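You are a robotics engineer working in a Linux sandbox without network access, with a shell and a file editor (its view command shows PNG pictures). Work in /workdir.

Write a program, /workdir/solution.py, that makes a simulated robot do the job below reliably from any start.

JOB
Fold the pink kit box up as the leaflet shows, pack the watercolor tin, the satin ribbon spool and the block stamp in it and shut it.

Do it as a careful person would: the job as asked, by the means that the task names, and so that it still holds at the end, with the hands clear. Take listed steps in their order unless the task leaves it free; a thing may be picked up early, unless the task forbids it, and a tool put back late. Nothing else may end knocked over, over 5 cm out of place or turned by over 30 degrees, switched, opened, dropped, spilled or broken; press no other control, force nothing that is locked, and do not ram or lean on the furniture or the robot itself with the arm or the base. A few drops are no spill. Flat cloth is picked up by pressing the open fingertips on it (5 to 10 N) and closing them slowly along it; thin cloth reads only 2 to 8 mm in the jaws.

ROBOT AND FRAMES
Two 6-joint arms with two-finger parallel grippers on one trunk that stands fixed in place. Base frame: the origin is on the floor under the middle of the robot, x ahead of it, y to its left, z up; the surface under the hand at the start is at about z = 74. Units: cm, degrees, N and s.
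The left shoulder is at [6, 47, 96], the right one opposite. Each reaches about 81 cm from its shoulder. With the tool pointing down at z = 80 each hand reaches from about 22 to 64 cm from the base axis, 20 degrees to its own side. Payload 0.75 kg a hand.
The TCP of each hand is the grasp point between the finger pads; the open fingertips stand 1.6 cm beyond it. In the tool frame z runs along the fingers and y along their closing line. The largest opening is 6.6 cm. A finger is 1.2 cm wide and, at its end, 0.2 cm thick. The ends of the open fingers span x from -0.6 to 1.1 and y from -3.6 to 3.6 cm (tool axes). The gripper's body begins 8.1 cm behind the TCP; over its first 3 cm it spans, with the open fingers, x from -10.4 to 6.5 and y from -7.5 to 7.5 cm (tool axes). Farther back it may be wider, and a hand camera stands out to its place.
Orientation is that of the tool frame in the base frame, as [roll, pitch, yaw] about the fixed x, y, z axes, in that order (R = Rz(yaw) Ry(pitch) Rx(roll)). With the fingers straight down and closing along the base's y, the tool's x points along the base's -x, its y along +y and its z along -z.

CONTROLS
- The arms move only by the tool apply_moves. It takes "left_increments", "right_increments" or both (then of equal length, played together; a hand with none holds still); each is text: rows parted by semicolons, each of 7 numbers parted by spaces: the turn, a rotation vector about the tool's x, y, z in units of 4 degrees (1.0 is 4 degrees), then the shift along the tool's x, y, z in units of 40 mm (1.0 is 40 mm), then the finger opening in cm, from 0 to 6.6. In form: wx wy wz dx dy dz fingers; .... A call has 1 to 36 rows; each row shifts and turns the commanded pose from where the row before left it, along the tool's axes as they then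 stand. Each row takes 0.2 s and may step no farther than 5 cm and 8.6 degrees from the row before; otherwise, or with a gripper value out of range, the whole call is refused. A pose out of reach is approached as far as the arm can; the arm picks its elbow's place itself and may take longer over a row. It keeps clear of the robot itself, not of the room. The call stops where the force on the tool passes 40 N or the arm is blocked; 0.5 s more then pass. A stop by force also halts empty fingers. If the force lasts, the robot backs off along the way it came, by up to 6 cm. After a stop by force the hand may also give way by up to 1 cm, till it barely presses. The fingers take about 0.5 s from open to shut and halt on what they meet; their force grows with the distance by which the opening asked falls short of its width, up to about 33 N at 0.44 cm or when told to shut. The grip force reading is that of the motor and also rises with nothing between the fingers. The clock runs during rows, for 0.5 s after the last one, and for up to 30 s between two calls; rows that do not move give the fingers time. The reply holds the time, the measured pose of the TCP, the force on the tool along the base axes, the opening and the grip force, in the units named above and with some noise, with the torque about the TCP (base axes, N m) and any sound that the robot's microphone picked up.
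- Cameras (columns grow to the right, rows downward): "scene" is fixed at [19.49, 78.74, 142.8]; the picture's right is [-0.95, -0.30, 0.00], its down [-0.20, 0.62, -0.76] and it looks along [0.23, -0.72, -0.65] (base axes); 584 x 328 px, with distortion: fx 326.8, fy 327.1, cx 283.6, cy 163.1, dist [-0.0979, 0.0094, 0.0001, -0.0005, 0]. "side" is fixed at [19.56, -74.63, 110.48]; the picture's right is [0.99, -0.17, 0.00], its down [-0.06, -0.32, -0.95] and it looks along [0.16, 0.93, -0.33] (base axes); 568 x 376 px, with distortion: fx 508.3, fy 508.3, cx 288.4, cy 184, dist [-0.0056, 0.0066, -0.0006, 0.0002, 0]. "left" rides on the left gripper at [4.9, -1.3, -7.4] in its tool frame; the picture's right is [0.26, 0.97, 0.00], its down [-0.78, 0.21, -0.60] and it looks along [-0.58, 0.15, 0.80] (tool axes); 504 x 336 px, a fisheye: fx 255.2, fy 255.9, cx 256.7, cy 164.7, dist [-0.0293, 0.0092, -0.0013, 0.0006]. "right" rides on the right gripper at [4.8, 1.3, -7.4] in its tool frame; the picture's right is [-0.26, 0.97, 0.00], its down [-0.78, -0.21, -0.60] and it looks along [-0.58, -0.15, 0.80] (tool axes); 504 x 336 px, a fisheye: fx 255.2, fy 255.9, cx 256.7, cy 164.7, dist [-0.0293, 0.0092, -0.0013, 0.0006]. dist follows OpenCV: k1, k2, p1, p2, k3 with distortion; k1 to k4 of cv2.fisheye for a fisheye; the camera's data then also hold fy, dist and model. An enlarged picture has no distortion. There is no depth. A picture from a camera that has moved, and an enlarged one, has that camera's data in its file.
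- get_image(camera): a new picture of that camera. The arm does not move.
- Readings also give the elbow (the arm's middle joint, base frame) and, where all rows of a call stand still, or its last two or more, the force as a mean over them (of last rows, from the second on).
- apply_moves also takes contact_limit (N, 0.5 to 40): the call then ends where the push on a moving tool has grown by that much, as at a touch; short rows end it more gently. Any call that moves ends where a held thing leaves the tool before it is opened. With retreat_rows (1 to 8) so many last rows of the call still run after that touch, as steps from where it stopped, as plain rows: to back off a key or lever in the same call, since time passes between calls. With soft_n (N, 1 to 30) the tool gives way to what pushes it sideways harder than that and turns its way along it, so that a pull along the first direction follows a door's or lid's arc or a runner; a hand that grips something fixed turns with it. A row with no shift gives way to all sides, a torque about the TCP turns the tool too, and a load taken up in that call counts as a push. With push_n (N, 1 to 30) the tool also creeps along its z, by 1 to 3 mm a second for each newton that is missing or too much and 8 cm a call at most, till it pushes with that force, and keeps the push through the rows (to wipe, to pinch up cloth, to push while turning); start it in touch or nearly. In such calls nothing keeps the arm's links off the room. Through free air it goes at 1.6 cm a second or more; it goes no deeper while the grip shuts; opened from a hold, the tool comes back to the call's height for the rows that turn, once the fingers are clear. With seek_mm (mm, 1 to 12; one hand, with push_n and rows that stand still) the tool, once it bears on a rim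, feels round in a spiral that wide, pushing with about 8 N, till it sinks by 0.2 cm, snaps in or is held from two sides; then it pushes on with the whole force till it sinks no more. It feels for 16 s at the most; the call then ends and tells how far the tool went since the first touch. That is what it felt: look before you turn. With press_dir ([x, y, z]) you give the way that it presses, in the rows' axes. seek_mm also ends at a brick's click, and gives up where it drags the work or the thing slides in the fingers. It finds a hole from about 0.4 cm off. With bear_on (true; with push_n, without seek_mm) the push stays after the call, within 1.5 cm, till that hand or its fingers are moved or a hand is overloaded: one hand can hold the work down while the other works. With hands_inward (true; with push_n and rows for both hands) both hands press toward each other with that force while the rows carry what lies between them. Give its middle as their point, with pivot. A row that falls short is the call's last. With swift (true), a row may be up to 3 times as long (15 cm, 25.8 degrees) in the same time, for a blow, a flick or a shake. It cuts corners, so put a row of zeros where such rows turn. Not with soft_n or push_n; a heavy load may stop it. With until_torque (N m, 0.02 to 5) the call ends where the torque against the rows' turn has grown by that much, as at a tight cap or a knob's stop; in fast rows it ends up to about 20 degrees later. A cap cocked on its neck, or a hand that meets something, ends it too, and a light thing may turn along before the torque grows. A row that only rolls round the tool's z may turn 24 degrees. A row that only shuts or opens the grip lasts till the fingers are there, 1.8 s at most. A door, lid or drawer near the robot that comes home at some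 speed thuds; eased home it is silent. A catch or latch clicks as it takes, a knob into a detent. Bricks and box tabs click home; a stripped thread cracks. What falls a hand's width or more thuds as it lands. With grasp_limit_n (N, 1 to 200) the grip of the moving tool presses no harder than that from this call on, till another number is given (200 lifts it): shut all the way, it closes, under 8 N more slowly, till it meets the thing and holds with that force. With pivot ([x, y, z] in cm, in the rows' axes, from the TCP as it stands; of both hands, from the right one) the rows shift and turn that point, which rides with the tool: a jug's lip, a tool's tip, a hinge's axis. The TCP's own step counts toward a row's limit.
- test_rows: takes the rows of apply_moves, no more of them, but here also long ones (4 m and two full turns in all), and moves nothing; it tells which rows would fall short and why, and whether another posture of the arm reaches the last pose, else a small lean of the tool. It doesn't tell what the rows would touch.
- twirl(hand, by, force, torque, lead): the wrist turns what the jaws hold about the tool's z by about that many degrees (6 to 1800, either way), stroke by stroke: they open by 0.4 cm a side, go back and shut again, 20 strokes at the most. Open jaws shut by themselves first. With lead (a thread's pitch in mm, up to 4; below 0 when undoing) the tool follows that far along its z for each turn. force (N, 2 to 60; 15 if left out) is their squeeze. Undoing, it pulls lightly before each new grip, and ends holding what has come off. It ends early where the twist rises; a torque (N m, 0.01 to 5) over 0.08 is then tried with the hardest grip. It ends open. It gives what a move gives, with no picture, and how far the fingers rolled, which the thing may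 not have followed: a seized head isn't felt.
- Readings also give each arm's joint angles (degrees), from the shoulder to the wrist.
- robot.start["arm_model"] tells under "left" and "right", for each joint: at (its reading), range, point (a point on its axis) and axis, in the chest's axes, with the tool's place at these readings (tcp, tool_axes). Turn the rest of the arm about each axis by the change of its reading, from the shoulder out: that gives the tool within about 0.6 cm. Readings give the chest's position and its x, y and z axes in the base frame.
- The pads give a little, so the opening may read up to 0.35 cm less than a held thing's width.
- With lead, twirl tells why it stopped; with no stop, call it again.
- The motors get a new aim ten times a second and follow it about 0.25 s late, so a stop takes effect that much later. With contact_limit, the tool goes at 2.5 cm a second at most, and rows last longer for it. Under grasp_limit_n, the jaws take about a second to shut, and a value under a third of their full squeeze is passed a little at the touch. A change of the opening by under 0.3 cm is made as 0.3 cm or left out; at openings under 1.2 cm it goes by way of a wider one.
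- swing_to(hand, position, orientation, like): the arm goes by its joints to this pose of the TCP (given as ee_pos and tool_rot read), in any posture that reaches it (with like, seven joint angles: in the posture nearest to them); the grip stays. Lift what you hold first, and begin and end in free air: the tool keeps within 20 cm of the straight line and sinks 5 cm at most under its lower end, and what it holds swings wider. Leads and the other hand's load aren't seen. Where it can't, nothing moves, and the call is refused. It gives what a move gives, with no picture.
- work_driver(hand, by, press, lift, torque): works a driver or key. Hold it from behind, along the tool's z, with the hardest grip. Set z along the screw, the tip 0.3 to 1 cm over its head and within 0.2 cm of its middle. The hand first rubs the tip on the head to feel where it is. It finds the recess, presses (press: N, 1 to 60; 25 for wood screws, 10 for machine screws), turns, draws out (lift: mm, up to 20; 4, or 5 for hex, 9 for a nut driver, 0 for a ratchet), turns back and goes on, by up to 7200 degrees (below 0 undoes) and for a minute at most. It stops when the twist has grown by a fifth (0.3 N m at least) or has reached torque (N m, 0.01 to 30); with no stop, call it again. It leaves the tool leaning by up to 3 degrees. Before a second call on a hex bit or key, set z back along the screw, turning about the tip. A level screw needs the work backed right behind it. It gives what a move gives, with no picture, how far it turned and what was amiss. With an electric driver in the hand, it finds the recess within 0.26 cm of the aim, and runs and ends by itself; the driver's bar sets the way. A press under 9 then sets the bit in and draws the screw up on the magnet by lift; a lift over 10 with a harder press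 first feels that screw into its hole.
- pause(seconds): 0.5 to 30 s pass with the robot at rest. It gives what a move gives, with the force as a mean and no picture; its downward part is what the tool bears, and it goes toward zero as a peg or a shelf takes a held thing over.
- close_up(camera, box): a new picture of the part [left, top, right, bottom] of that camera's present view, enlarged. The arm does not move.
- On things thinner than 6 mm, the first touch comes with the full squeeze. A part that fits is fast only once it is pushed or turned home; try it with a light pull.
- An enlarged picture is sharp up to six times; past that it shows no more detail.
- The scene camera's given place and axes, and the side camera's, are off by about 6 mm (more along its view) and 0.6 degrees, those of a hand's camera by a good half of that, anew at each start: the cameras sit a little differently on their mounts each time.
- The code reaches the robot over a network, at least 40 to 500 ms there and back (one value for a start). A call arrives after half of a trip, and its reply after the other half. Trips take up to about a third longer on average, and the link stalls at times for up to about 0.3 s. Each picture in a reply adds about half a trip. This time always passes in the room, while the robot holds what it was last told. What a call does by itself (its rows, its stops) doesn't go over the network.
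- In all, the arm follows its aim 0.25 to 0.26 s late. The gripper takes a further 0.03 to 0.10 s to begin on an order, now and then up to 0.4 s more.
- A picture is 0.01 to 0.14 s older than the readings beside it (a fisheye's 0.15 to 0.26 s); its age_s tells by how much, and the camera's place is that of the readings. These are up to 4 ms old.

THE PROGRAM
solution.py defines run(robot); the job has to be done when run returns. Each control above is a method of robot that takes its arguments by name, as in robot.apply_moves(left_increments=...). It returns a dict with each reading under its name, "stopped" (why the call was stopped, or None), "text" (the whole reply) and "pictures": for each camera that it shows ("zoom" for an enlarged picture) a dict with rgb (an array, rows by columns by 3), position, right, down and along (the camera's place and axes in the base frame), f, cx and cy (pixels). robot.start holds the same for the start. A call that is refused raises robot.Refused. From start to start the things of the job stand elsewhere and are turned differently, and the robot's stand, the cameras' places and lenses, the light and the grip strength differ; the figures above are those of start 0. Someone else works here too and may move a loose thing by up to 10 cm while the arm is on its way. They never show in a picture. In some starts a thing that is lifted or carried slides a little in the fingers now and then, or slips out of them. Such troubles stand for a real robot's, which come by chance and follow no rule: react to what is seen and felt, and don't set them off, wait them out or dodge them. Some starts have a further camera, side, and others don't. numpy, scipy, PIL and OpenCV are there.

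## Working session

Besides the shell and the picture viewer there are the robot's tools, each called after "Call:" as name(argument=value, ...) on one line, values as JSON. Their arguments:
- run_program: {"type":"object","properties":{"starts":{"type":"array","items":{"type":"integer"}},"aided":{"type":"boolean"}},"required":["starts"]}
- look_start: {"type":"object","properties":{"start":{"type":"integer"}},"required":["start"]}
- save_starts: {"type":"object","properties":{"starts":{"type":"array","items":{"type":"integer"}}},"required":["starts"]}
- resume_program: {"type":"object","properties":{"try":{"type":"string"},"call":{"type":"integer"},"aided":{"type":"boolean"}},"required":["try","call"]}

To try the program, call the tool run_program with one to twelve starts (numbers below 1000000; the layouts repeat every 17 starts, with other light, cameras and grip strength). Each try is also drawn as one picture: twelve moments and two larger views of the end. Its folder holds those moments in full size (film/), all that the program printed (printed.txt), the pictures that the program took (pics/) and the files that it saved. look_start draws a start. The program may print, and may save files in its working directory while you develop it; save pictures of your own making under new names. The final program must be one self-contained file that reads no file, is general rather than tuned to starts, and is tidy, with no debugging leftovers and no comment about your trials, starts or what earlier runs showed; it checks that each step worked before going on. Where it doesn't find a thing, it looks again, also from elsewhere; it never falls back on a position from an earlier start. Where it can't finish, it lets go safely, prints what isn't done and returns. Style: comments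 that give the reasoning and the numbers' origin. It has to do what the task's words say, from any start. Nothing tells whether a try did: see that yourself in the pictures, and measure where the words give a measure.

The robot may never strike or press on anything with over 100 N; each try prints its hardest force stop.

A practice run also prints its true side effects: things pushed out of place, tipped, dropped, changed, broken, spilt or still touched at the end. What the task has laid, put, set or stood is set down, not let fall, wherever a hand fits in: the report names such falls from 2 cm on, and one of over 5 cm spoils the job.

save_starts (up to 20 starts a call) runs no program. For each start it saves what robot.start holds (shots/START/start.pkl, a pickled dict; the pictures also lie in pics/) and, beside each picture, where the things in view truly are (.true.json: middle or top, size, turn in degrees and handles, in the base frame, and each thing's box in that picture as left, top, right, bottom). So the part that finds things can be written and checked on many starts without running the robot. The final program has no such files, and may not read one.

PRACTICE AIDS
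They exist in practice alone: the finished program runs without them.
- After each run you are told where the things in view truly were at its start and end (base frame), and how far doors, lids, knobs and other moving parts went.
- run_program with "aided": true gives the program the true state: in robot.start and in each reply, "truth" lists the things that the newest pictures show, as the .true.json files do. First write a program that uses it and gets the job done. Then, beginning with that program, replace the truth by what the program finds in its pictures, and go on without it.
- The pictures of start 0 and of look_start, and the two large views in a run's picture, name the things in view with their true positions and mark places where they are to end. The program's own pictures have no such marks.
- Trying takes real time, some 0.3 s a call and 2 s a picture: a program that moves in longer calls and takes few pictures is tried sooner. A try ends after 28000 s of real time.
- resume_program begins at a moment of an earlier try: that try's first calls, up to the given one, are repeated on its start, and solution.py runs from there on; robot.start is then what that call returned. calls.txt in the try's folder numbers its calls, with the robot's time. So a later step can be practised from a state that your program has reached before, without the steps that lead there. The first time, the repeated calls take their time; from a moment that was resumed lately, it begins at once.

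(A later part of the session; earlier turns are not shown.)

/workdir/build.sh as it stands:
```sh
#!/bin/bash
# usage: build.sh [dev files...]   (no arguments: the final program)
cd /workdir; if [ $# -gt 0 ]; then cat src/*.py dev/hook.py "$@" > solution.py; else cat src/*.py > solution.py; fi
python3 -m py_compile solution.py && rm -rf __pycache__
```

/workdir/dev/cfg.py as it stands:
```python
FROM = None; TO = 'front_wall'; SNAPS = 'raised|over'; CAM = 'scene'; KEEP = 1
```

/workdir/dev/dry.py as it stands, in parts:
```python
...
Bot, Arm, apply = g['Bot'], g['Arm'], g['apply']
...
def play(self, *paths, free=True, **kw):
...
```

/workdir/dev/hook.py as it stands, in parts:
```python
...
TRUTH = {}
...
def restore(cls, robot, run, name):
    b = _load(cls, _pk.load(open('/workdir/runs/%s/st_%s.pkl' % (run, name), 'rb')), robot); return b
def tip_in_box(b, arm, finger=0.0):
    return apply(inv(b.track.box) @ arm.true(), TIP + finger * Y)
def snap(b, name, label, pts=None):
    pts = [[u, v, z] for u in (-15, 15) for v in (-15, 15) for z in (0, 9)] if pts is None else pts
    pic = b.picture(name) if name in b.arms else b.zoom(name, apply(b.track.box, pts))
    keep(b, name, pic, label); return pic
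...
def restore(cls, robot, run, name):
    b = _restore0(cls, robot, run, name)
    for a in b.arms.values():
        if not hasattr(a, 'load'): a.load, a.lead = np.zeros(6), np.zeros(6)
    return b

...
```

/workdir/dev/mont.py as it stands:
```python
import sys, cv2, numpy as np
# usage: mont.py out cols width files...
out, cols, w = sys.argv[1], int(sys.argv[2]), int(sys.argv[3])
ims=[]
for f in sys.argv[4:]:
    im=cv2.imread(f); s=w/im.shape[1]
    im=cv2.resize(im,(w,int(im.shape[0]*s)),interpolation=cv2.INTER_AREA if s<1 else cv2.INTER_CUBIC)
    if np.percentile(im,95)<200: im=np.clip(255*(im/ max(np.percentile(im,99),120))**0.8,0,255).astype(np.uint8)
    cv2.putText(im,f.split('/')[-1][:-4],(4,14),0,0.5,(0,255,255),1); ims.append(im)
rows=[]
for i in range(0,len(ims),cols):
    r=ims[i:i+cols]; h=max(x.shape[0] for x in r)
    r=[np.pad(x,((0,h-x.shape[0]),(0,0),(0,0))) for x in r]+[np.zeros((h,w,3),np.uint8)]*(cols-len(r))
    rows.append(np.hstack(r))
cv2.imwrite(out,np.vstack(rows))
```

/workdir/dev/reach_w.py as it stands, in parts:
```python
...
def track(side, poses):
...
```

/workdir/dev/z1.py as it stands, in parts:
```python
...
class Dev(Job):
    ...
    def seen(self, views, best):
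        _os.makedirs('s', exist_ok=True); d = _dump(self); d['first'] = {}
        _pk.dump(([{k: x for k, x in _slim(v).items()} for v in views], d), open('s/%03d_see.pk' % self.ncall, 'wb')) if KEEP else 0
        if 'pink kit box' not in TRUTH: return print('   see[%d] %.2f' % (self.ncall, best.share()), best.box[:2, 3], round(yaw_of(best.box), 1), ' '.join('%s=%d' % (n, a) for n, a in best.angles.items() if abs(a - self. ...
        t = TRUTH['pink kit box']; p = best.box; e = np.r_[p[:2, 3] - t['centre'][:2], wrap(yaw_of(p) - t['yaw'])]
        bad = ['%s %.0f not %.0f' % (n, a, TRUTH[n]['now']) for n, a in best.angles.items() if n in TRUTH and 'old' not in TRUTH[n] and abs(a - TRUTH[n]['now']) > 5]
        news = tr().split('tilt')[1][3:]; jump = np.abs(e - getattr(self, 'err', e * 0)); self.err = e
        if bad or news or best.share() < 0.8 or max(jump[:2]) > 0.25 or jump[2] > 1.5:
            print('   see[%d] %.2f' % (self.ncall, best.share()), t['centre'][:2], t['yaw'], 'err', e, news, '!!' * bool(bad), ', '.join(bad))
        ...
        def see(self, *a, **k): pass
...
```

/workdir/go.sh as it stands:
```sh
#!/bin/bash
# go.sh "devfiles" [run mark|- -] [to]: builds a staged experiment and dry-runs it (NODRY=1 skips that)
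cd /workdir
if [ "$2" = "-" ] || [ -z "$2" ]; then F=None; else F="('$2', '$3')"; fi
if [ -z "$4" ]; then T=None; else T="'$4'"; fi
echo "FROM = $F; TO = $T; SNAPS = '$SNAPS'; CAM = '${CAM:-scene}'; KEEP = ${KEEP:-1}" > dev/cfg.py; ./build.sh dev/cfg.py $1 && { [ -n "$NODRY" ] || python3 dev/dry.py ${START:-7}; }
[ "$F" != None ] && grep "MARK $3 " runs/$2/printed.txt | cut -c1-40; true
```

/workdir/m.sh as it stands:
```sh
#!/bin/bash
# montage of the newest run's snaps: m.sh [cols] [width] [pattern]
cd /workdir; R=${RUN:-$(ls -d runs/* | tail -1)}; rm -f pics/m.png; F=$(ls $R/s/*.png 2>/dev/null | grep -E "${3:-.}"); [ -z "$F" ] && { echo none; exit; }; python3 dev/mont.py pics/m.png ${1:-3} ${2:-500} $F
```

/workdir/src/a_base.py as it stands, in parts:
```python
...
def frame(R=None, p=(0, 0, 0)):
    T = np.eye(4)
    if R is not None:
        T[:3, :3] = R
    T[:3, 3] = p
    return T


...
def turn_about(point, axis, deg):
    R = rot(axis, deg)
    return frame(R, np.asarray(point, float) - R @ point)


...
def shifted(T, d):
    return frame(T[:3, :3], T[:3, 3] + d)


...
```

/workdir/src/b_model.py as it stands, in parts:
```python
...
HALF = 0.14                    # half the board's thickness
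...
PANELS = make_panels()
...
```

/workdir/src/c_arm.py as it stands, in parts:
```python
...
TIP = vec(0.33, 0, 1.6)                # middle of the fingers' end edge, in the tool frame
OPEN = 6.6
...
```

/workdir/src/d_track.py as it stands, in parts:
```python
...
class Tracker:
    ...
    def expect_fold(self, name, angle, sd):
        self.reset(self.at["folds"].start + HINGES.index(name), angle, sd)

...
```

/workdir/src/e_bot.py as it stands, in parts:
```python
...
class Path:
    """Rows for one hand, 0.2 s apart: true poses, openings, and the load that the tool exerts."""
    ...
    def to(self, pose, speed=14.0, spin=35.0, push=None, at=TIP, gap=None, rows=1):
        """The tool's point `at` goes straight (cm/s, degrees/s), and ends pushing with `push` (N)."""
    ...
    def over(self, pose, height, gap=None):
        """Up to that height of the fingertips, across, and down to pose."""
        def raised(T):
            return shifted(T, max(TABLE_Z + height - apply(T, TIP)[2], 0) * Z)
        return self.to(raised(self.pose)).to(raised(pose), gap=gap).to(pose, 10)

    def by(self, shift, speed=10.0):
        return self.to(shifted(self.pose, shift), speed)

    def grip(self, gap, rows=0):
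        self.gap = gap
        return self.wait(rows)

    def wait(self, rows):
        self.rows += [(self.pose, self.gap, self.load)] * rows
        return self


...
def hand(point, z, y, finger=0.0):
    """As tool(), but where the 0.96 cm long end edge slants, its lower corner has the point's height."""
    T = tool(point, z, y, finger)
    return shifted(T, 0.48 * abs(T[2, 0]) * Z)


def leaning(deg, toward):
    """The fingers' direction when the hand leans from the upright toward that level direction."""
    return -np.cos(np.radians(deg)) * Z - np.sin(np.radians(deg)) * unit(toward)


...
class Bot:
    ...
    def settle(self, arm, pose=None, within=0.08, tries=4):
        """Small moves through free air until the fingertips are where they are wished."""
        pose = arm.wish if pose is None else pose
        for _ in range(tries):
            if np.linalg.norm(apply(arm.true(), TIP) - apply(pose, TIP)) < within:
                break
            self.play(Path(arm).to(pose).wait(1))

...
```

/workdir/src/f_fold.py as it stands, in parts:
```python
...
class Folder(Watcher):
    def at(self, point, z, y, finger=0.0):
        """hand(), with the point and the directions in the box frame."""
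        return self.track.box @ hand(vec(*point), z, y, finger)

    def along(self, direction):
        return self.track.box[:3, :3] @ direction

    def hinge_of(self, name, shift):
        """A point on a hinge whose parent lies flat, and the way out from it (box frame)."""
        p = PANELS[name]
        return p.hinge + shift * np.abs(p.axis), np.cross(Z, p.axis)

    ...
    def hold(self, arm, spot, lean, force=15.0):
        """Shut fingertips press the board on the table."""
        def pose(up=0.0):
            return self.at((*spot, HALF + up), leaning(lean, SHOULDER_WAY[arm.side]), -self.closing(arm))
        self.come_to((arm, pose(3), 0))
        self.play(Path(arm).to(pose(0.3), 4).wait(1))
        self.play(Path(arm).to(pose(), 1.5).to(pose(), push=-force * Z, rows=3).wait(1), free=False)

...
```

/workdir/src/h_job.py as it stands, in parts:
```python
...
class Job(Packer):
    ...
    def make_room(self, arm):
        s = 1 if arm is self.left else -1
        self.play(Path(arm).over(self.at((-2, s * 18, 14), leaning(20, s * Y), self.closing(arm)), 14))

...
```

Call:
run_program(starts=[29,26], aided=true)

```text
start 29: the program ran to its end; ended at 210 s after 130 calls; force stops 0; side effects: kit box is still touched; picture: runs/053_start29/film.png
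truly, at the start (base frame, cm): pink kit box middle [39.3, 3.6, 74.1], turned 22.0 degrees; watercolor tin middle [32.8, -27.0, 74.8], turned -84.0 degrees; pink kit box inside top [39.2, 3.8, 74.3], turned 22.0 degrees; satin ribbon spool middle [48.8, -31.2, 74.8], turned -88.0 degrees; block stamp middle [56.1, -22.3, 74.8], turned -140.0 degrees; pink kit box left side middle [28.3, -0.9, 74.1], turned to -0.0 degrees (shut 90.0, open 0.0); pink kit box back wall middle [35.1, 13.6, 74.1], turned to -0.0 degrees (shut 90.0, open 0.0); pink kit box left back ear middle [24.4, 8.6, 74.1], turned to 0.0 degrees (shut 90.0, open 0.0); pink kit box front wall middle [43.4, -6.4, 74.1], turned to -0.0 degrees (shut 90.0, open 0.0); pink kit box left front ear middle [32.3, -10.4, 74.1], turned to -0.0 degrees (shut 90.0, open 0.0); pink kit box right side middle [50.2, 8.1, 74.1], turned to -0.0 degrees (shut 90.0, open 0.0); pink kit box wall top middle [44.7, -9.6, 74.1], turned to -0.0 degrees (shut 90.0, open 0.0); pink kit box right back ear middle [46.3, 17.6, 74.1], turned to 0.0 degrees (shut 90.0, open 0.0); pink kit box inner wall middle [46.0, -12.8, 74.1], turned to -0.0 degrees (shut 90.0, open 0.0); pink kit box right front ear middle [54.1, -1.4, 74.1], turned to -0.0 degrees (shut 90.0, open 0.0); pink kit box lid middle [31.2, 23.1, 74.1], turned to -0.0 degrees (shut 90.0, open 0.0)
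truly, at the end (base frame, cm): pink kit box middle [39.5, 4.8, 74.1], turned 6.0 degrees; watercolor tin middle [32.8, -27.0, 74.8], turned -84.0 degrees; pink kit box inside top [39.5, 5.0, 74.3], turned 6.0 degrees; satin ribbon spool middle [48.8, -31.2, 74.8], turned -88.0 degrees; block stamp middle [56.1, -22.3, 74.8], turned -140.0 degrees; pink kit box front wall middle [40.7, -5.9, 74.2], turned to 0.0 degrees (shut 90.0, open 0.0); pink kit box wall top middle [41.1, -9.4, 74.2], turned to -0.0 degrees (shut 90.0, open 0.0); pink kit box inner wall middle [41.5, -12.8, 74.2], turned to 0.0 degrees (shut 90.0, open 0.0); pink kit box left front ear middle [29.0, -6.7, 74.2], turned to 0.0 degrees (shut 90.0, open 0.0); pink kit box right side middle [51.3, 6.2, 74.1], turned to 0.0 degrees (shut 90.0, open 0.0); pink kit box right front ear middle [52.4, -4.0, 74.2], turned to 0.1 degrees (shut 90.0, open 0.0); pink kit box right back ear middle [50.1, 16.4, 74.2], turned to 0.0 degrees (shut 90.0, open 0.0); pink kit box left side middle [27.8, 3.5, 74.2], turned to 0.0 degrees (shut 90.0, open 0.0); pink kit box back wall middle [38.3, 15.6, 74.1], turned to -0.0 degrees (shut 90.0, open 0.0); pink kit box left back ear middle [26.6, 13.7, 74.2], turned to 0.0 degrees (shut 90.0, open 0.0); pink kit box right lid wing middle [47.6, 27.4, 74.2], turned to 0.0 degrees (shut 90.0, open 0.0)
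truly, parts that move: pink kit box left side turns from 90 (shut) to 0 (open) degrees: -0 at the start, -0 to -0 on the way, 0 at the end; pink kit box back wall turns from 90 (shut) to 0 (open) degrees: -0 at the start, -0 to -0 on the way, -0 at the end; pink kit box left back ear turns from 90 (shut) to 0 (open) degrees: 0 at the start, 0 to 0 on the way, 0 at the end; pink kit box front wall turns from 90 (shut) to 0 (open) degrees: -0 at the start, -0 to -0 on the way, 0 at the end; pink kit box left front ear turns from 90 (shut) to 0 (open) degrees: -0 at the start, -0 to -0 on the way, 0 at the end; pink kit box right side turns from 90 (shut) to 0 (open) degrees: -0 at the start, -0 to -0 on the way, 0 at the end; pink kit box wall top turns from 90 (shut) to 0 (open) degrees: -0 at the start, -0 to -0 on the way, -0 at the end; pink kit box right back ear turns from 90 (shut) to 0 (open) degrees: 0 at the start, 0 to 0 on the way, 0 at the end
MARK look_round call 48 t=73.4 box [39.3, 3.6, 74.1] 22.0 tilt 0 
MARK make_ready call 92 t=121.5 box [40.6, 4.8, 74.2] 1.0 tilt 0 
   . over sideR box [40.2, 4.8, 74.1] 3.0 tilt 0 
   . over sideR box [39.7, 4.8, 74.1] 5.0 tilt 0 
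   . over sideR box [39.5, 4.8, 74.1] 6.0 tilt 0 
TROUBLE sides the fold sideR does not stay box [39.5, 4.8, 74.1] 6.0 tilt 0 
   left tip [6.92 3.7  8.81] gap 6.59 F [ 0.4 -0.5 -7.3] q [ 35.  35.  84.  31.  47. -62.]
   right tip [-0.   -5.52  0.33] gap 0.0 F [ 0.4  0.2 23.2] q [ 46.  48.  80.  32.  39. 108.]

start 26: the program ran to its end; ended at 243 s after 139 calls; force stops 0; side effects: kit box is still touched; picture: runs/053_start26/film.png
truly, at the start (base frame, cm): pink kit box middle [38.5, 2.1, 74.1], turned -38.0 degrees; watercolor tin middle [35.9, -26.5, 74.8], turned -33.0 degrees; pink kit box inside top [38.6, 2.2, 74.3], turned -38.0 degrees; satin ribbon spool middle [51.9, -19.0, 74.8], turned -34.0 degrees; block stamp middle [49.0, -33.2, 74.8], turned 159.0 degrees; pink kit box left side middle [29.2, 9.5, 74.1], turned to -0.0 degrees (shut 90.0, open 0.0); pink kit box left front ear middle [22.9, 1.4, 74.1], turned to -0.0 degrees (shut 90.0, open 0.0); pink kit box front wall middle [31.8, -6.4, 74.1], turned to -0.0 degrees (shut 90.0, open 0.0); pink kit box right front ear middle [41.3, -13.3, 74.1], turned to -0.0 degrees (shut 90.0, open 0.0); pink kit box wall top middle [29.6, -9.1, 74.1], turned to -0.0 degrees (shut 90.0, open 0.0); pink kit box inner wall middle [27.4, -11.8, 74.1], turned to -0.0 degrees (shut 90.0, open 0.0); pink kit box left back ear middle [35.6, 17.5, 74.1], turned to 0.0 degrees (shut 90.0, open 0.0); pink kit box back wall middle [45.2, 10.6, 74.1], turned to -0.0 degrees (shut 90.0, open 0.0); pink kit box right side middle [47.7, -5.2, 74.1], turned to -0.0 degrees (shut 90.0, open 0.0); pink kit box right back ear middle [54.1, 2.8, 74.1], turned to 0.0 degrees (shut 90.0,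 open 0.0); pink kit box left lid wing middle [43.6, 25.5, 74.1], turned to 0.0 degrees (shut 90.0, open 0.0)
truly, at the end (base frame, cm): pink kit box middle [39.9, 5.3, 74.1], turned 3.0 degrees; watercolor tin middle [35.9, -26.5, 74.8], turned -33.0 degrees; pink kit box inside top [39.8, 5.5, 74.3], turned 3.0 degrees; satin ribbon spool middle [47.3, -23.9, 74.8], turned -34.0 degrees; block stamp middle [49.0, -33.2, 74.8], turned 159.0 degrees; pink kit box front wall middle [40.5, -5.5, 74.2], turned to 0.0 degrees (shut 90.0, open 0.0); pink kit box wall top middle [40.7, -8.9, 74.2], turned to -0.1 degrees (shut 90.0, open 0.0); pink kit box inner wall middle [40.9, -12.4, 74.2], turned to 0.0 degrees (shut 90.0, open 0.0); pink kit box right side middle [51.7, 6.0, 74.1], turned to 0.0 degrees (shut 90.0, open 0.0); pink kit box right front ear middle [52.2, -4.2, 74.2], turned to 0.1 degrees (shut 90.0, open 0.0); pink kit box left front ear middle [28.7, -5.6, 74.2], turned to 0.0 degrees (shut 90.0, open 0.0); pink kit box right back ear middle [51.1, 16.3, 74.2], turned to 0.0 degrees (shut 90.0, open 0.0); pink kit box left side middle [28.1, 4.7, 74.2], turned to 0.0 degrees (shut 90.0, open 0.0); pink kit box back wall middle [39.3, 16.2, 74.1], turned to -0.0 degrees (shut 90.0, open 0.0); pink kit box right lid wing middle [49.2, 27.4, 74.2], turned to 0.0 degrees (shut 90.0, open 0.0); pink kit box left back ear middle [27.5, 14.9, 74.2], turned to 0.0 degrees (shut 90.0, open 0.0)
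truly, parts that move: pink kit box left side turns from 90 (shut) to 0 (open) degrees: -0 at the start, -0 to -0 on the way, 0 at the end; pink kit box left front ear turns from 90 (shut) to 0 (open) degrees: -0 at the start, -0 to -0 on the way, 0 at the end; pink kit box front wall turns from 90 (shut) to 0 (open) degrees: -0 at the start, -0 to -0 on the way, 0 at the end; pink kit box right front ear turns from 90 (shut) to 0 (open) degrees: -0 at the start, -0 to 0.1 on the way, 0.1 at the end; pink kit box wall top turns from 90 (shut) to 0 (open) degrees: -0 at the start, -0.1 to -0 on the way, -0.1 at the end; pink kit box inner wall turns from 90 (shut) to 0 (open) degrees: -0 at the start, -0 to 0.1 on the way, 0 at the end; pink kit box left back ear turns from 90 (shut) to 0 (open) degrees: 0 at the start, 0 to 0 on the way, 0 at the end; pink kit box back wall turns from 90 (shut) to 0 (open) degrees: -0 at the start, -0 to -0 on the way, -0 at the end
MARK look_round call 42 t=69.4 box [38.5, 2.1, 74.1] -38.0 tilt 0 
   move right spool [ 51.67 -18.97] lean 0 -> [ 47. -24.] 0 ([47.3, -23.9, 74.8], -34.0, 0)
MARK make_ready call 100 t=148.4 box [40.9, 5.3, 74.2] -2.0 tilt 0 
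   . over sideR box [40.6, 5.3, 74.1] -1.0 tilt 0 
   . over sideR box [40.2, 5.3, 74.1] 1.0 tilt 0 
   . over sideR box [39.9, 5.3, 74.1] 3.0 tilt 0 
TROUBLE sides the fold sideR does not stay box [39.9, 5.3, 74.1] 3.0 tilt 0 
   left tip [7.08 3.72 8.52] gap 6.57 F [ 1.3 -0.5 -6.2] q [ 35.  38.  79.  27.  51. -67.]
   right tip [ 0.02 -5.59  0.23] gap 0.0 F [ 0.4  0.1 20.9] q [ 47.  47.  80.  31.  35. 114.]
```

```bash
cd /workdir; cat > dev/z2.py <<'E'
def run(robot):
    b = restore(Dev, robot, *FROM); L, R = b.left, b.right
    b.make_room(L); b.hold(R, (0, -5.5), 27)
    for lean, roll, push, down in ((26, 0.1, 5, 0), (26, 0.1, 5, 5), (10, 0.1, 5, 3), (15, 0.4, 5, 3)):
        b.see(L)
        def pose(u, h): return b.at((u, 4, h), leaning(lean, Y) - roll * X, X, OPEN / 2)
        tip = TIP + OPEN / 2 * Y
        def say(w): print(w, 'tip', tip_in_box(b, L, OPEN / 2), 'F', L.force, 'side', TRUTH['sideR']['now'], TRUTH['pink kit box']['centre'])
        print('----', lean, roll, push, down)
        b.play(Path(L).over(pose(15.7, 0.6), 8, gap=OPEN).wait(1)); b.settle(L)
        b.play(Path(L).to(pose(15.7, -0.2), 2).to(pose(15.7, -0.2), push=-down * Z, at=tip, rows=2), free=False); say('down')
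        b.play(Path(L).to(pose(14.88, -0.2), 2, push=-down * Z, at=tip).to(pose(14.88, -0.2), push=-push * X - down * Z, at=tip, rows=3).wait(1), free=False); say('in')
        snap(b, 'left', 'in'); snap(b, 'side', 'in', [[u, 4, z] for u in (11, 18) for z in (-1, 3)])
        for h in (0.1, 0.5, 1.2, 2.2):
            b.play(Path(L).to(pose(8.65 + np.sqrt(6.23 ** 2 - h * h), h), 2, push=-push * X, at=tip, rows=2), free=False); say(h)
        b.play(Path(L).to(L.wish, rows=2).by(1.5 * X).by(6 * Z))
E
NODRY=1 ./go.sh "dev/z1.py dev/z2.py" 053_start29 make_ready
```

```text
MARK make_ready call 92 t=121.5 box [40.
```

Call:
resume_program(try="053_start29", call=92, aided=true)

```text
start 29: the program crashed; ended at 185 s after 58 calls; force stops 0; side effects: kit box is still touched; picture: runs/054_start29/film.png
truly, at the start (base frame, cm): pink kit box middle [39.3, 3.6, 74.1], turned 22.0 degrees; watercolor tin middle [32.8, -27.0, 74.8], turned -84.0 degrees; pink kit box inside top [39.2, 3.8, 74.3], turned 22.0 degrees; satin ribbon spool middle [48.8, -31.2, 74.8], turned -88.0 degrees; block stamp middle [56.1, -22.3, 74.8], turned -140.0 degrees; pink kit box left side middle [28.3, -0.9, 74.1], turned to -0.0 degrees (shut 90.0, open 0.0); pink kit box back wall middle [35.1, 13.6, 74.1], turned to -0.0 degrees (shut 90.0, open 0.0); pink kit box left back ear middle [24.4, 8.6, 74.1], turned to 0.0 degrees (shut 90.0, open 0.0); pink kit box front wall middle [43.4, -6.4, 74.1], turned to -0.0 degrees (shut 90.0, open 0.0); pink kit box left front ear middle [32.3, -10.4, 74.1], turned to -0.0 degrees (shut 90.0, open 0.0); pink kit box right side middle [50.2, 8.1, 74.1], turned to -0.0 degrees (shut 90.0, open 0.0); pink kit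 box wall top middle [44.7, -9.6, 74.1], turned to -0.0 degrees (shut 90.0, open 0.0); pink kit box right back ear middle [46.3, 17.6, 74.1], turned to 0.0 degrees (shut 90.0, open 0.0); pink kit box inner wall middle [46.0, -12.8, 74.1], turned to -0.0 degrees (shut 90.0, open 0.0); pink kit box right front ear middle [54.1, -1.4, 74.1], turned to -0.0 degrees (shut 90.0, open 0.0); pink kit box lid middle [31.2, 23.1, 74.1], turned to -0.0 degrees (shut 90.0, open 0.0)
truly, at the end (base frame, cm): pink kit box middle [39.7, 4.8, 74.1], turned 5.0 degrees; watercolor tin middle [32.8, -27.0, 74.8], turned -84.0 degrees; pink kit box inside top [39.6, 4.9, 74.3], turned 5.0 degrees; satin ribbon spool middle [48.8, -31.2, 74.8], turned -88.0 degrees; block stamp middle [56.1, -22.3, 74.8], turned -140.0 degrees; pink kit box front wall middle [40.7, -6.0, 74.2], turned to 0.0 degrees (shut 90.0, open 0.0); pink kit box wall top middle [41.0, -9.5, 74.2], turned to -0.0 degrees (shut 90.0, open 0.0); pink kit box right side middle [51.4, 5.9, 74.2], turned to 0.0 degrees (shut 90.0, open 0.0); pink kit box inner wall middle [41.3, -12.9, 74.2], turned to 0.0 degrees (shut 90.0, open 0.0); pink kit box right back ear middle [50.5, 16.1, 74.2], turned to 0.0 degrees (shut 90.0, open 0.0); pink kit box left front ear middle [28.9, -6.5, 74.2], turned to 0.0 degrees (shut 90.0, open 0.0); pink kit box right front ear middle [52.4, -4.4, 74.2], turned to 0.0 degrees (shut 90.0, open 0.0); pink kit box left side middle [27.9, 3.7, 74.2], turned to 0.0 degrees (shut 90.0, open 0.0); pink kit box back wall middle [38.7, 15.6, 74.1], turned to -0.0 degrees (shut 90.0, open 0.0); box leaflet middle [70.7, 18.1, 87.3], turned -84.0 degrees; pink kit box right lid wing middle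 [48.2, 27.1, 74.2], turned to 0.0 degrees (shut 90.0, open 0.0)
truly, parts that move: pink kit box left side turns from 90 (shut) to 0 (open) degrees: -0 at the start, -0 to -0 on the way, 0 at the end; pink kit box back wall turns from 90 (shut) to 0 (open) degrees: -0 at the start, -0 to -0 on the way, -0 at the end; pink kit box left back ear turns from 90 (shut) to 0 (open) degrees: 0 at the start, 0 to 0 on the way, 0 at the end; pink kit box front wall turns from 90 (shut) to 0 (open) degrees: -0 at the start, -0 to -0 on the way, 0 at the end; pink kit box left front ear turns from 90 (shut) to 0 (open) degrees: -0 at the start, -0 to -0 on the way, 0 at the end; pink kit box right side turns from 90 (shut) to 0 (open) degrees: -0 at the start, -0 to -0 on the way, 0 at the end; pink kit box wall top turns from 90 (shut) to 0 (open) degrees: -0 at the start, -0 to -0 on the way, -0 at the end; pink kit box right back ear turns from 90 (shut) to 0 (open) degrees: 0 at the start, 0 to 0 on the way, 0 at the end
---- 26 0.1 5 0
down tip [15.73  3.96 -0.01] F [-16.6   9.2   4.3] side 0.0 [40.6, 4.8, 74.1]
in tip [14.54  4.05 -0.03] F [14.7 -3.8 -2. ] side 0.0 [40.3, 4.7, 74.1]
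0.1 tip [14.33  4.13 -0.02] F [ 5.7  1.  -3.5] side 0.0 [40.1, 4.7, 74.1]
0.5 tip [14.29  4.19  0.07] F [16.2 -5.3 -6.5] side 0.0 [40.1, 4.7, 74.1]
1.2 tip [12.24  2.37  0.36] F [ 15.7 -10.4  -7.2] side 0.0 [40.1, 4.7, 74.1]
2.2 tip [12.07  2.51  1.35] F [ 15.9 -11.1  -6. ] side 0.0 [40.1, 4.7, 74.1]
---- 26 0.1 5 5
down tip [15.78  4.05 -0.01] F [ 4.9 -1.5  9.6] side 0.0 [40.1, 4.7, 74.1]
in tip [14.52  4.27  0.01] F [12.7 -2.2  2.7] side 0.0 [39.9, 4.7, 74.1]
0.1 tip [14.42  4.32  0.09] F [ 4.5  2.3 -5.1] side 0.0 [39.8, 4.8, 74.1]
0.5 tip [13.27  3.1   0.32] F [12.6 -5.  -4.3] side -0.0 [39.8, 4.8, 74.1]
1.2 tip [12.6   2.61  0.6 ] F [16.2 -9.9 -7.6] side -0.0 [39.8, 4.8, 74.1]
2.2 tip [12.38  2.66  1.58] F [15.7 -9.5 -6.7] side -0.0 [39.8, 4.8, 74.1]
---- 10 0.1 5 3
down tip [15.69  4.08 -0.16] F [-9.6  5.5  7.7] side 0.0 [39.8, 4.8, 74.1]
in tip [14.83  4.4  -0.12] F [12.6 -4.1 -0.2] side 0.0 [39.8, 4.8, 74.1]
0.1 tip [14.7   4.54 -0.02] F [ 5.2  1.3 -3.6] side 0.0 [39.7, 4.8, 74.1]
0.5 tip [14.7   4.5   0.01] F [18.2 -7.5 -4.7] side 0.0 [39.7, 4.8, 74.1]
1.2 tip [12.33  2.48  0.39] F [ 18.2 -14.9  -6.1] side 0.0 [39.7, 4.8, 74.1]
2.2 tip [12.28  2.65  1.33] F [ 18.3 -13.4  -6.2] side 0.0 [39.7, 4.8, 74.1]
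---- 15 0.4 5 3
Traceback (most recent call last):
  File "solution.py", line 1993, in run
    b.play(Path(L).over(pose(15.7, 0.6), 8, gap=OPEN).wait(1)); b.settle(L)
    ~~~~~~^^^^^^^^^^^^^^^^^^^^^^^^^^^^^^^^^^^^^^^^^^^^^^^^^^^^
  File "solution.py", line 924, in play
    rows = {a.side + "_increments": ";".join(a.row(*p.rows[i]) for i in part) for a, p in zip(plans, playing)}
                                    ~~~~~~~~^^^^^^^^^^^^^^^^^^^^^^^^^^^^^^^^^
  File "solution.py", line 924, in <genexpr>
    rows = {a.side + "_increments": ";".join(a.row(*p.rows[i]) for i in part) for a, p in zip(plans, playing)}
                                             ~~~~~^^^^^^^^^^^^
  File "solution.py", line 433, in row
    raise Trouble("the %s hand cannot reach %s" % (self.side, np.round(pose[:3, 3], 1)))
<run_path>.Trouble: the left hand cannot reach [52.4 10.2 83.8]
```

```bash
cd /workdir && ./m.sh 3 620 'in_' && ls runs/054*/s | head -20
```

```text
097_see.pk
102_see.pk
110_in_left.pkl
110_in_left.png
111_in_side.pkl
111_in_side.png
119_see.pk
126_in_left.pkl
126_in_left.png
127_in_side.pkl
127_in_side.png
135_see.pk
141_in_left.pkl
141_in_left.png
142_in_side.pkl
142_in_side.png
150_see.pk
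```

View /workdir/pics/m.png

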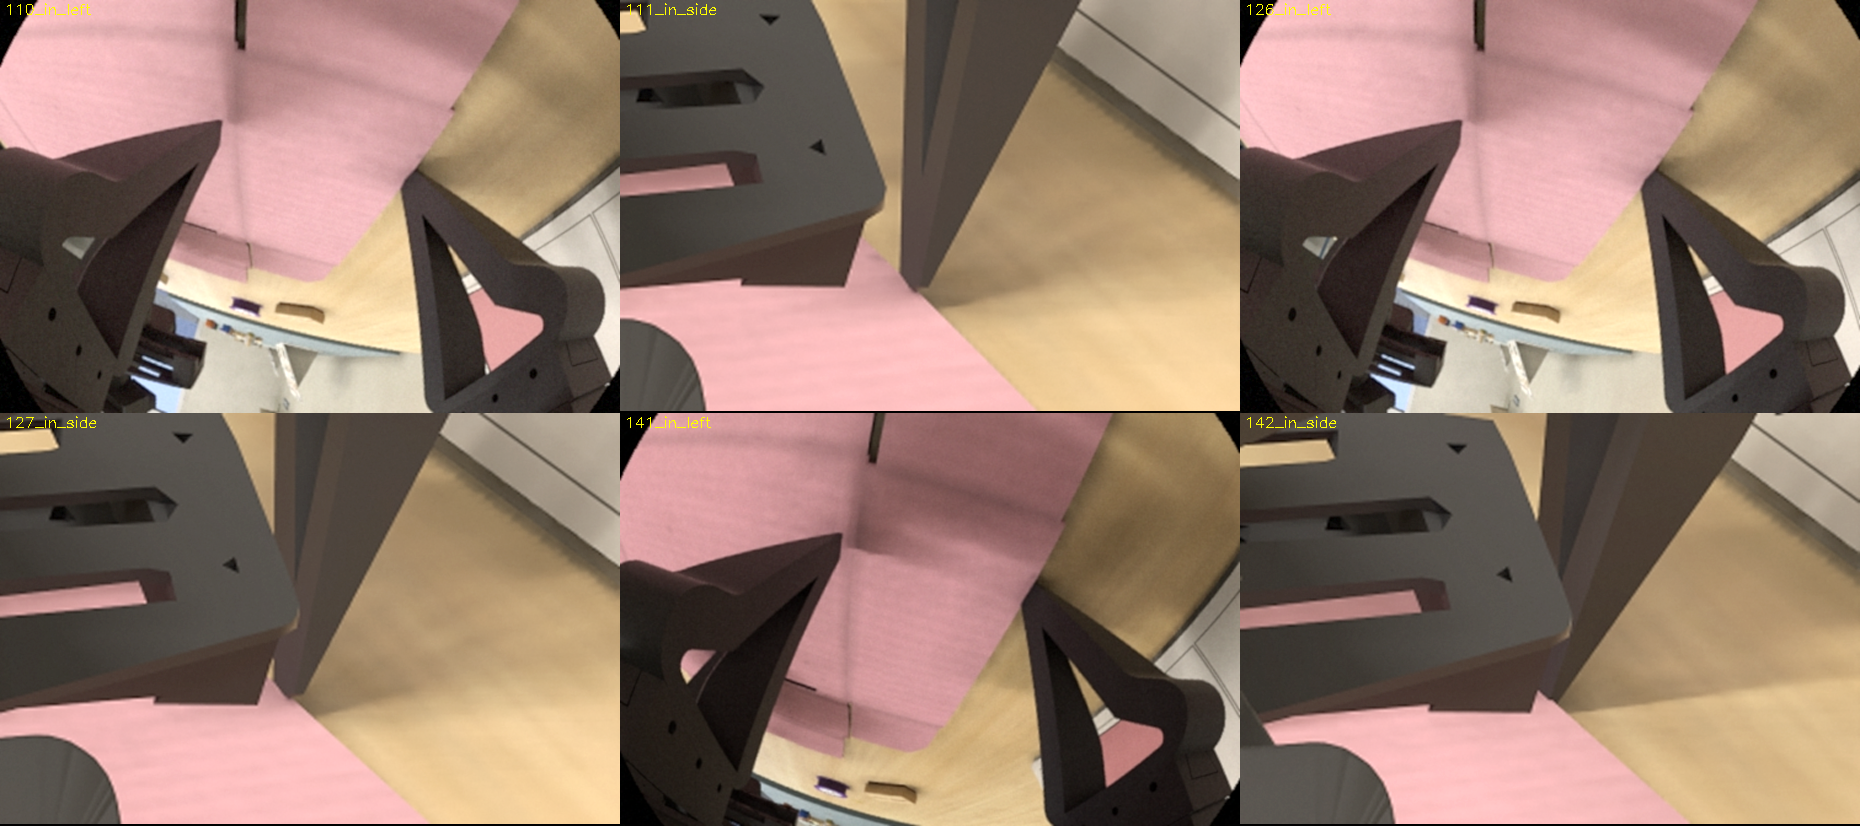

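```bash
cd /workdir && cat > dev/z2.py <<'E'
def pinch(b, arm, name, shift, lean, y, N, g, level, roll=14):
    hinge, out = b.hinge_of(name, shift); s = np.sign(np.dot(y, out)); length = 6.23; axis = PANELS[name].axis
    outer, inner = TIP + s * OPEN / 2 * Y, TIP - s * OPEN / 2 * Y
    def touch(tilt, off, up=0.0):
        edge = hinge + (length + off) * out - HALF * Z
        return shifted(b.track.box @ turn_about(edge, axis, -tilt) @ hand(edge, lean, y, s * OPEN / 2), up * Z)
    def say(w): return '%s u%.2f z%.2f g%.2f a%.0f' % (w, abs(tip_in_box(b, arm, s * arm.opening / 2)[0]), tip_in_box(b, arm, s * arm.opening / 2)[2], arm.opening, TRUTH[name]['now'])
    b.play(Path(arm).over(touch(7, 0.8, 0.8), 8, gap=OPEN).wait(1)); b.settle(arm, within=0.15, tries=2)
    b.play(Path(arm).to(touch(7, 0.8), 2).to(touch(7, -0.35), 2).wait(2), free=False); o = [say('in')]
    flat = touch(level, -0.35)
    pivot = apply(flat, inner)
    def pose(a, gap): return turn_about(pivot, b.along(axis), a) @ flat @ frame(p=-s * (OPEN - gap) / 2 * Y)
    held = g + 0.2
    b.play(Path(arm).to(flat, rows=3, at=outer).to(flat, push=-N * Z, at=inner, rows=4).wait(1), free=False); o.append(say('press'))
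    b.play(Path(arm).grip(g).to(pose(0, held), push=-N * Z, at=inner, rows=3).wait(2), free=False); o.append(say('shut'))
    p = Path(arm)
    for a in np.linspace(0, roll, 4)[1:]: p.to(pose(a, held), push=-N * Z, at=inner)
    b.play(p.wait(1), free=False); o.append(say('roll'))
    b.play(Path(arm).to(pose(3, held), push=-N * Z, at=inner, rows=2).grip(OPEN).to(pose(3, OPEN), rows=3).by(8 * Z))
    b.track.expect_fold(name, 0, 2); b.see(arm)
    print(name, N, g, level, ' | '.join(o))
def run(robot):
    b = restore(Dev, robot, *FROM); L, R = b.left, b.right
    b.make_room(R); globals()['KEEP'] = 0
    for N, g, level in ((15, 6.3, 2.2), (15, 6.0, 2.2), (15, 5.7, 2.2), (15, 5.4, 2.2), (20, 6.0, 1.2), (10, 5.8, 1.2)):
        for name in ('sideR', 'sideL'):
            try: pinch(b, L, name, 2, leaning(8, Y), X, N, g, level)
            except Trouble as e: print(e); b.play(Path(L).grip(OPEN).by(6 * Z))
E
sed -i "s/if bad or news or best.share() < 0.8/if bad or news and KEEP or best.share() < 0.8/" dev/z1.py; NODRY=1 ./go.sh "dev/z1.py dev/z2.py" 053_start29 make_ready
```

```text
MARK make_ready call 92 t=121.5 box [40.
```

Call:
resume_program(try="053_start29", call=92, aided=true)

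```text
start 29: the program ran to its end; ended at 221 s after 71 calls; force stops 0; side effects: none; picture: runs/055_start29/film.png
truly, at the start (base frame, cm): pink kit box middle [39.3, 3.6, 74.1], turned 22.0 degrees; watercolor tin middle [32.8, -27.0, 74.8], turned -84.0 degrees; pink kit box inside top [39.2, 3.8, 74.3], turned 22.0 degrees; satin ribbon spool middle [48.8, -31.2, 74.8], turned -88.0 degrees; block stamp middle [56.1, -22.3, 74.8], turned -140.0 degrees; pink kit box left side middle [28.3, -0.9, 74.1], turned to -0.0 degrees (shut 90.0, open 0.0); pink kit box back wall middle [35.1, 13.6, 74.1], turned to -0.0 degrees (shut 90.0, open 0.0); pink kit box left back ear middle [24.4, 8.6, 74.1], turned to 0.0 degrees (shut 90.0, open 0.0); pink kit box front wall middle [43.4, -6.4, 74.1], turned to -0.0 degrees (shut 90.0, open 0.0); pink kit box left front ear middle [32.3, -10.4, 74.1], turned to -0.0 degrees (shut 90.0, open 0.0); pink kit box right side middle [50.2, 8.1, 74.1], turned to -0.0 degrees (shut 90.0, open 0.0); pink kit box wall top middle [44.7, -9.6, 74.1], turned to -0.0 degrees (shut 90.0, open 0.0); pink kit box right back ear middle [46.3, 17.6, 74.1], turned to 0.0 degrees (shut 90.0, open 0.0); pink kit box inner wall middle [46.0, -12.8, 74.1], turned to -0.0 degrees (shut 90.0, open 0.0); pink kit box right front ear middle [54.1, -1.4, 74.1], turned to -0.0 degrees (shut 90.0, open 0.0); pink kit box lid middle [31.2, 23.1, 74.1], turned to -0.0 degrees (shut 90.0, open 0.0)
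truly, at the end (base frame, cm): pink kit box middle [43.2, 5.1, 74.2], turned 2.0 degrees; watercolor tin middle [32.8, -27.0, 74.8], turned -84.0 degrees; pink kit box inside top [43.2, 5.3, 74.3], turned 2.0 degrees; satin ribbon spool middle [48.8, -31.2, 74.8], turned -88.0 degrees; block stamp middle [56.1, -22.3, 74.8], turned -140.0 degrees; pink kit box left side middle [31.4, 4.8, 74.3], turned to 3.5 degrees (shut 90.0, open 0.0); pink kit box left back ear middle [31.2, 15.0, 74.3], turned to 0.0 degrees (shut 90.0, open 0.0); pink kit box left front ear middle [31.7, -5.5, 74.3], turned to 0.0 degrees (shut 90.0, open 0.0); pink kit box inner wall middle [43.7, -12.7, 74.2], turned to 0.0 degrees (shut 90.0, open 0.0); pink kit box back wall middle [42.9, 15.9, 74.2], turned to -0.0 degrees (shut 90.0, open 0.0); pink kit box wall top middle [43.6, -9.2, 74.2], turned to -0.0 degrees (shut 90.0, open 0.0); pink kit box front wall middle [43.5, -5.7, 74.2], turned to 0.0 degrees (shut 90.0, open 0.0); pink kit box left lid wing middle [32.0, 26.3, 74.2], turned to 0.0 degrees (shut 90.0, open 0.0); pink kit box lid middle [42.6, 26.2, 74.1], turned to 0.0 degrees (shut 90.0, open 0.0); pink kit box right front ear middle [55.3, -4.8, 74.2], turned to 0.0 degrees (shut 90.0, open 0.0); pink kit box right side middle [55.1, 5.4, 74.1], turned to -0.0 degrees (shut 90.0, open 0.0)
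truly, parts that move: pink kit box left side turns from 90 (shut) to 0 (open) degrees: -0 at the start, -0 to 17.2 on the way, 3.5 at the end; pink kit box back wall turns from 90 (shut) to 0 (open) degrees: -0 at the start, -0 to 0.1 on the way, -0 at the end; pink kit box left back ear turns from 90 (shut) to 0 (open) degrees: 0 at the start, 0 to 0 on the way, 0 at the end; pink kit box front wall turns from 90 (shut) to 0 (open) degrees: -0 at the start, -0 to 0.1 on the way, 0 at the end; pink kit box left front ear turns from 90 (shut) to 0 (open) degrees: -0 at the start, -0 to -0 on the way, 0 at the end; pink kit box right side turns from 90 (shut) to 0 (open) degrees: -0 at the start, -0 to -0 on the way, -0 at the end; pink kit box wall top turns from 90 (shut) to 0 (open) degrees: -0 at the start, -0 to -0 on the way, -0 at the end; pink kit box right back ear turns from 90 (shut) to 0 (open) degrees: 0 at the start, 0 to 0 on the way, 0 at the end
the left hand cannot reach [53.2  7.  83.6]
sideL 15 6.3 2.2 in u14.91 z-0.05 g6.59 a0 | press u14.44 z-0.06 g6.59 a0 | shut u14.39 z-0.04 g6.52 a0 | roll u14.25 z1.49 g6.48 a15
the left hand cannot reach [53.6  7.2 83.6]
sideL 15 6.0 2.2 in u15.25 z-0.04 g6.59 a1 | press u14.70 z-0.11 g6.59 a1 | shut u14.66 z-0.07 g6.52 a1 | roll u14.47 z1.47 g6.44 a16
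the left hand cannot reach [53.9  7.2 83.6]
sideL 15 5.7 2.2 in u14.71 z-0.05 g6.59 a1 | press u14.71 z-0.07 g6.59 a1 | shut u14.56 z-0.06 g6.08 a2 | roll u14.38 z1.40 g6.08 a15
the left hand cannot reach [51.5  7.2 83.7]
sideL 15 5.4 2.2 in u14.65 z-0.03 g6.59 a2 | press u14.57 z-0.07 g6.59 a2 | shut u14.38 z-0.00 g5.83 a2 | roll u14.15 z1.46 g5.80 a16
the left hand cannot reach [52.2  7.3 83.7]
sideL 20 6.0 1.2 in u14.74 z-0.06 g6.59 a1 | press u14.59 z0.02 g6.59 a1 | shut u14.54 z0.08 g6.48 a2 | roll u14.33 z1.60 g6.44 a16
the left hand cannot reach [52.6  7.3 83.7]
sideL 10 5.8 1.2 in u14.99 z-0.08 g6.59 a3 | press u14.55 z0.03 g6.59 a3 | shut u14.36 z0.04 g6.08 a3 | roll u14.19 z1.54 g6.08 a17
```

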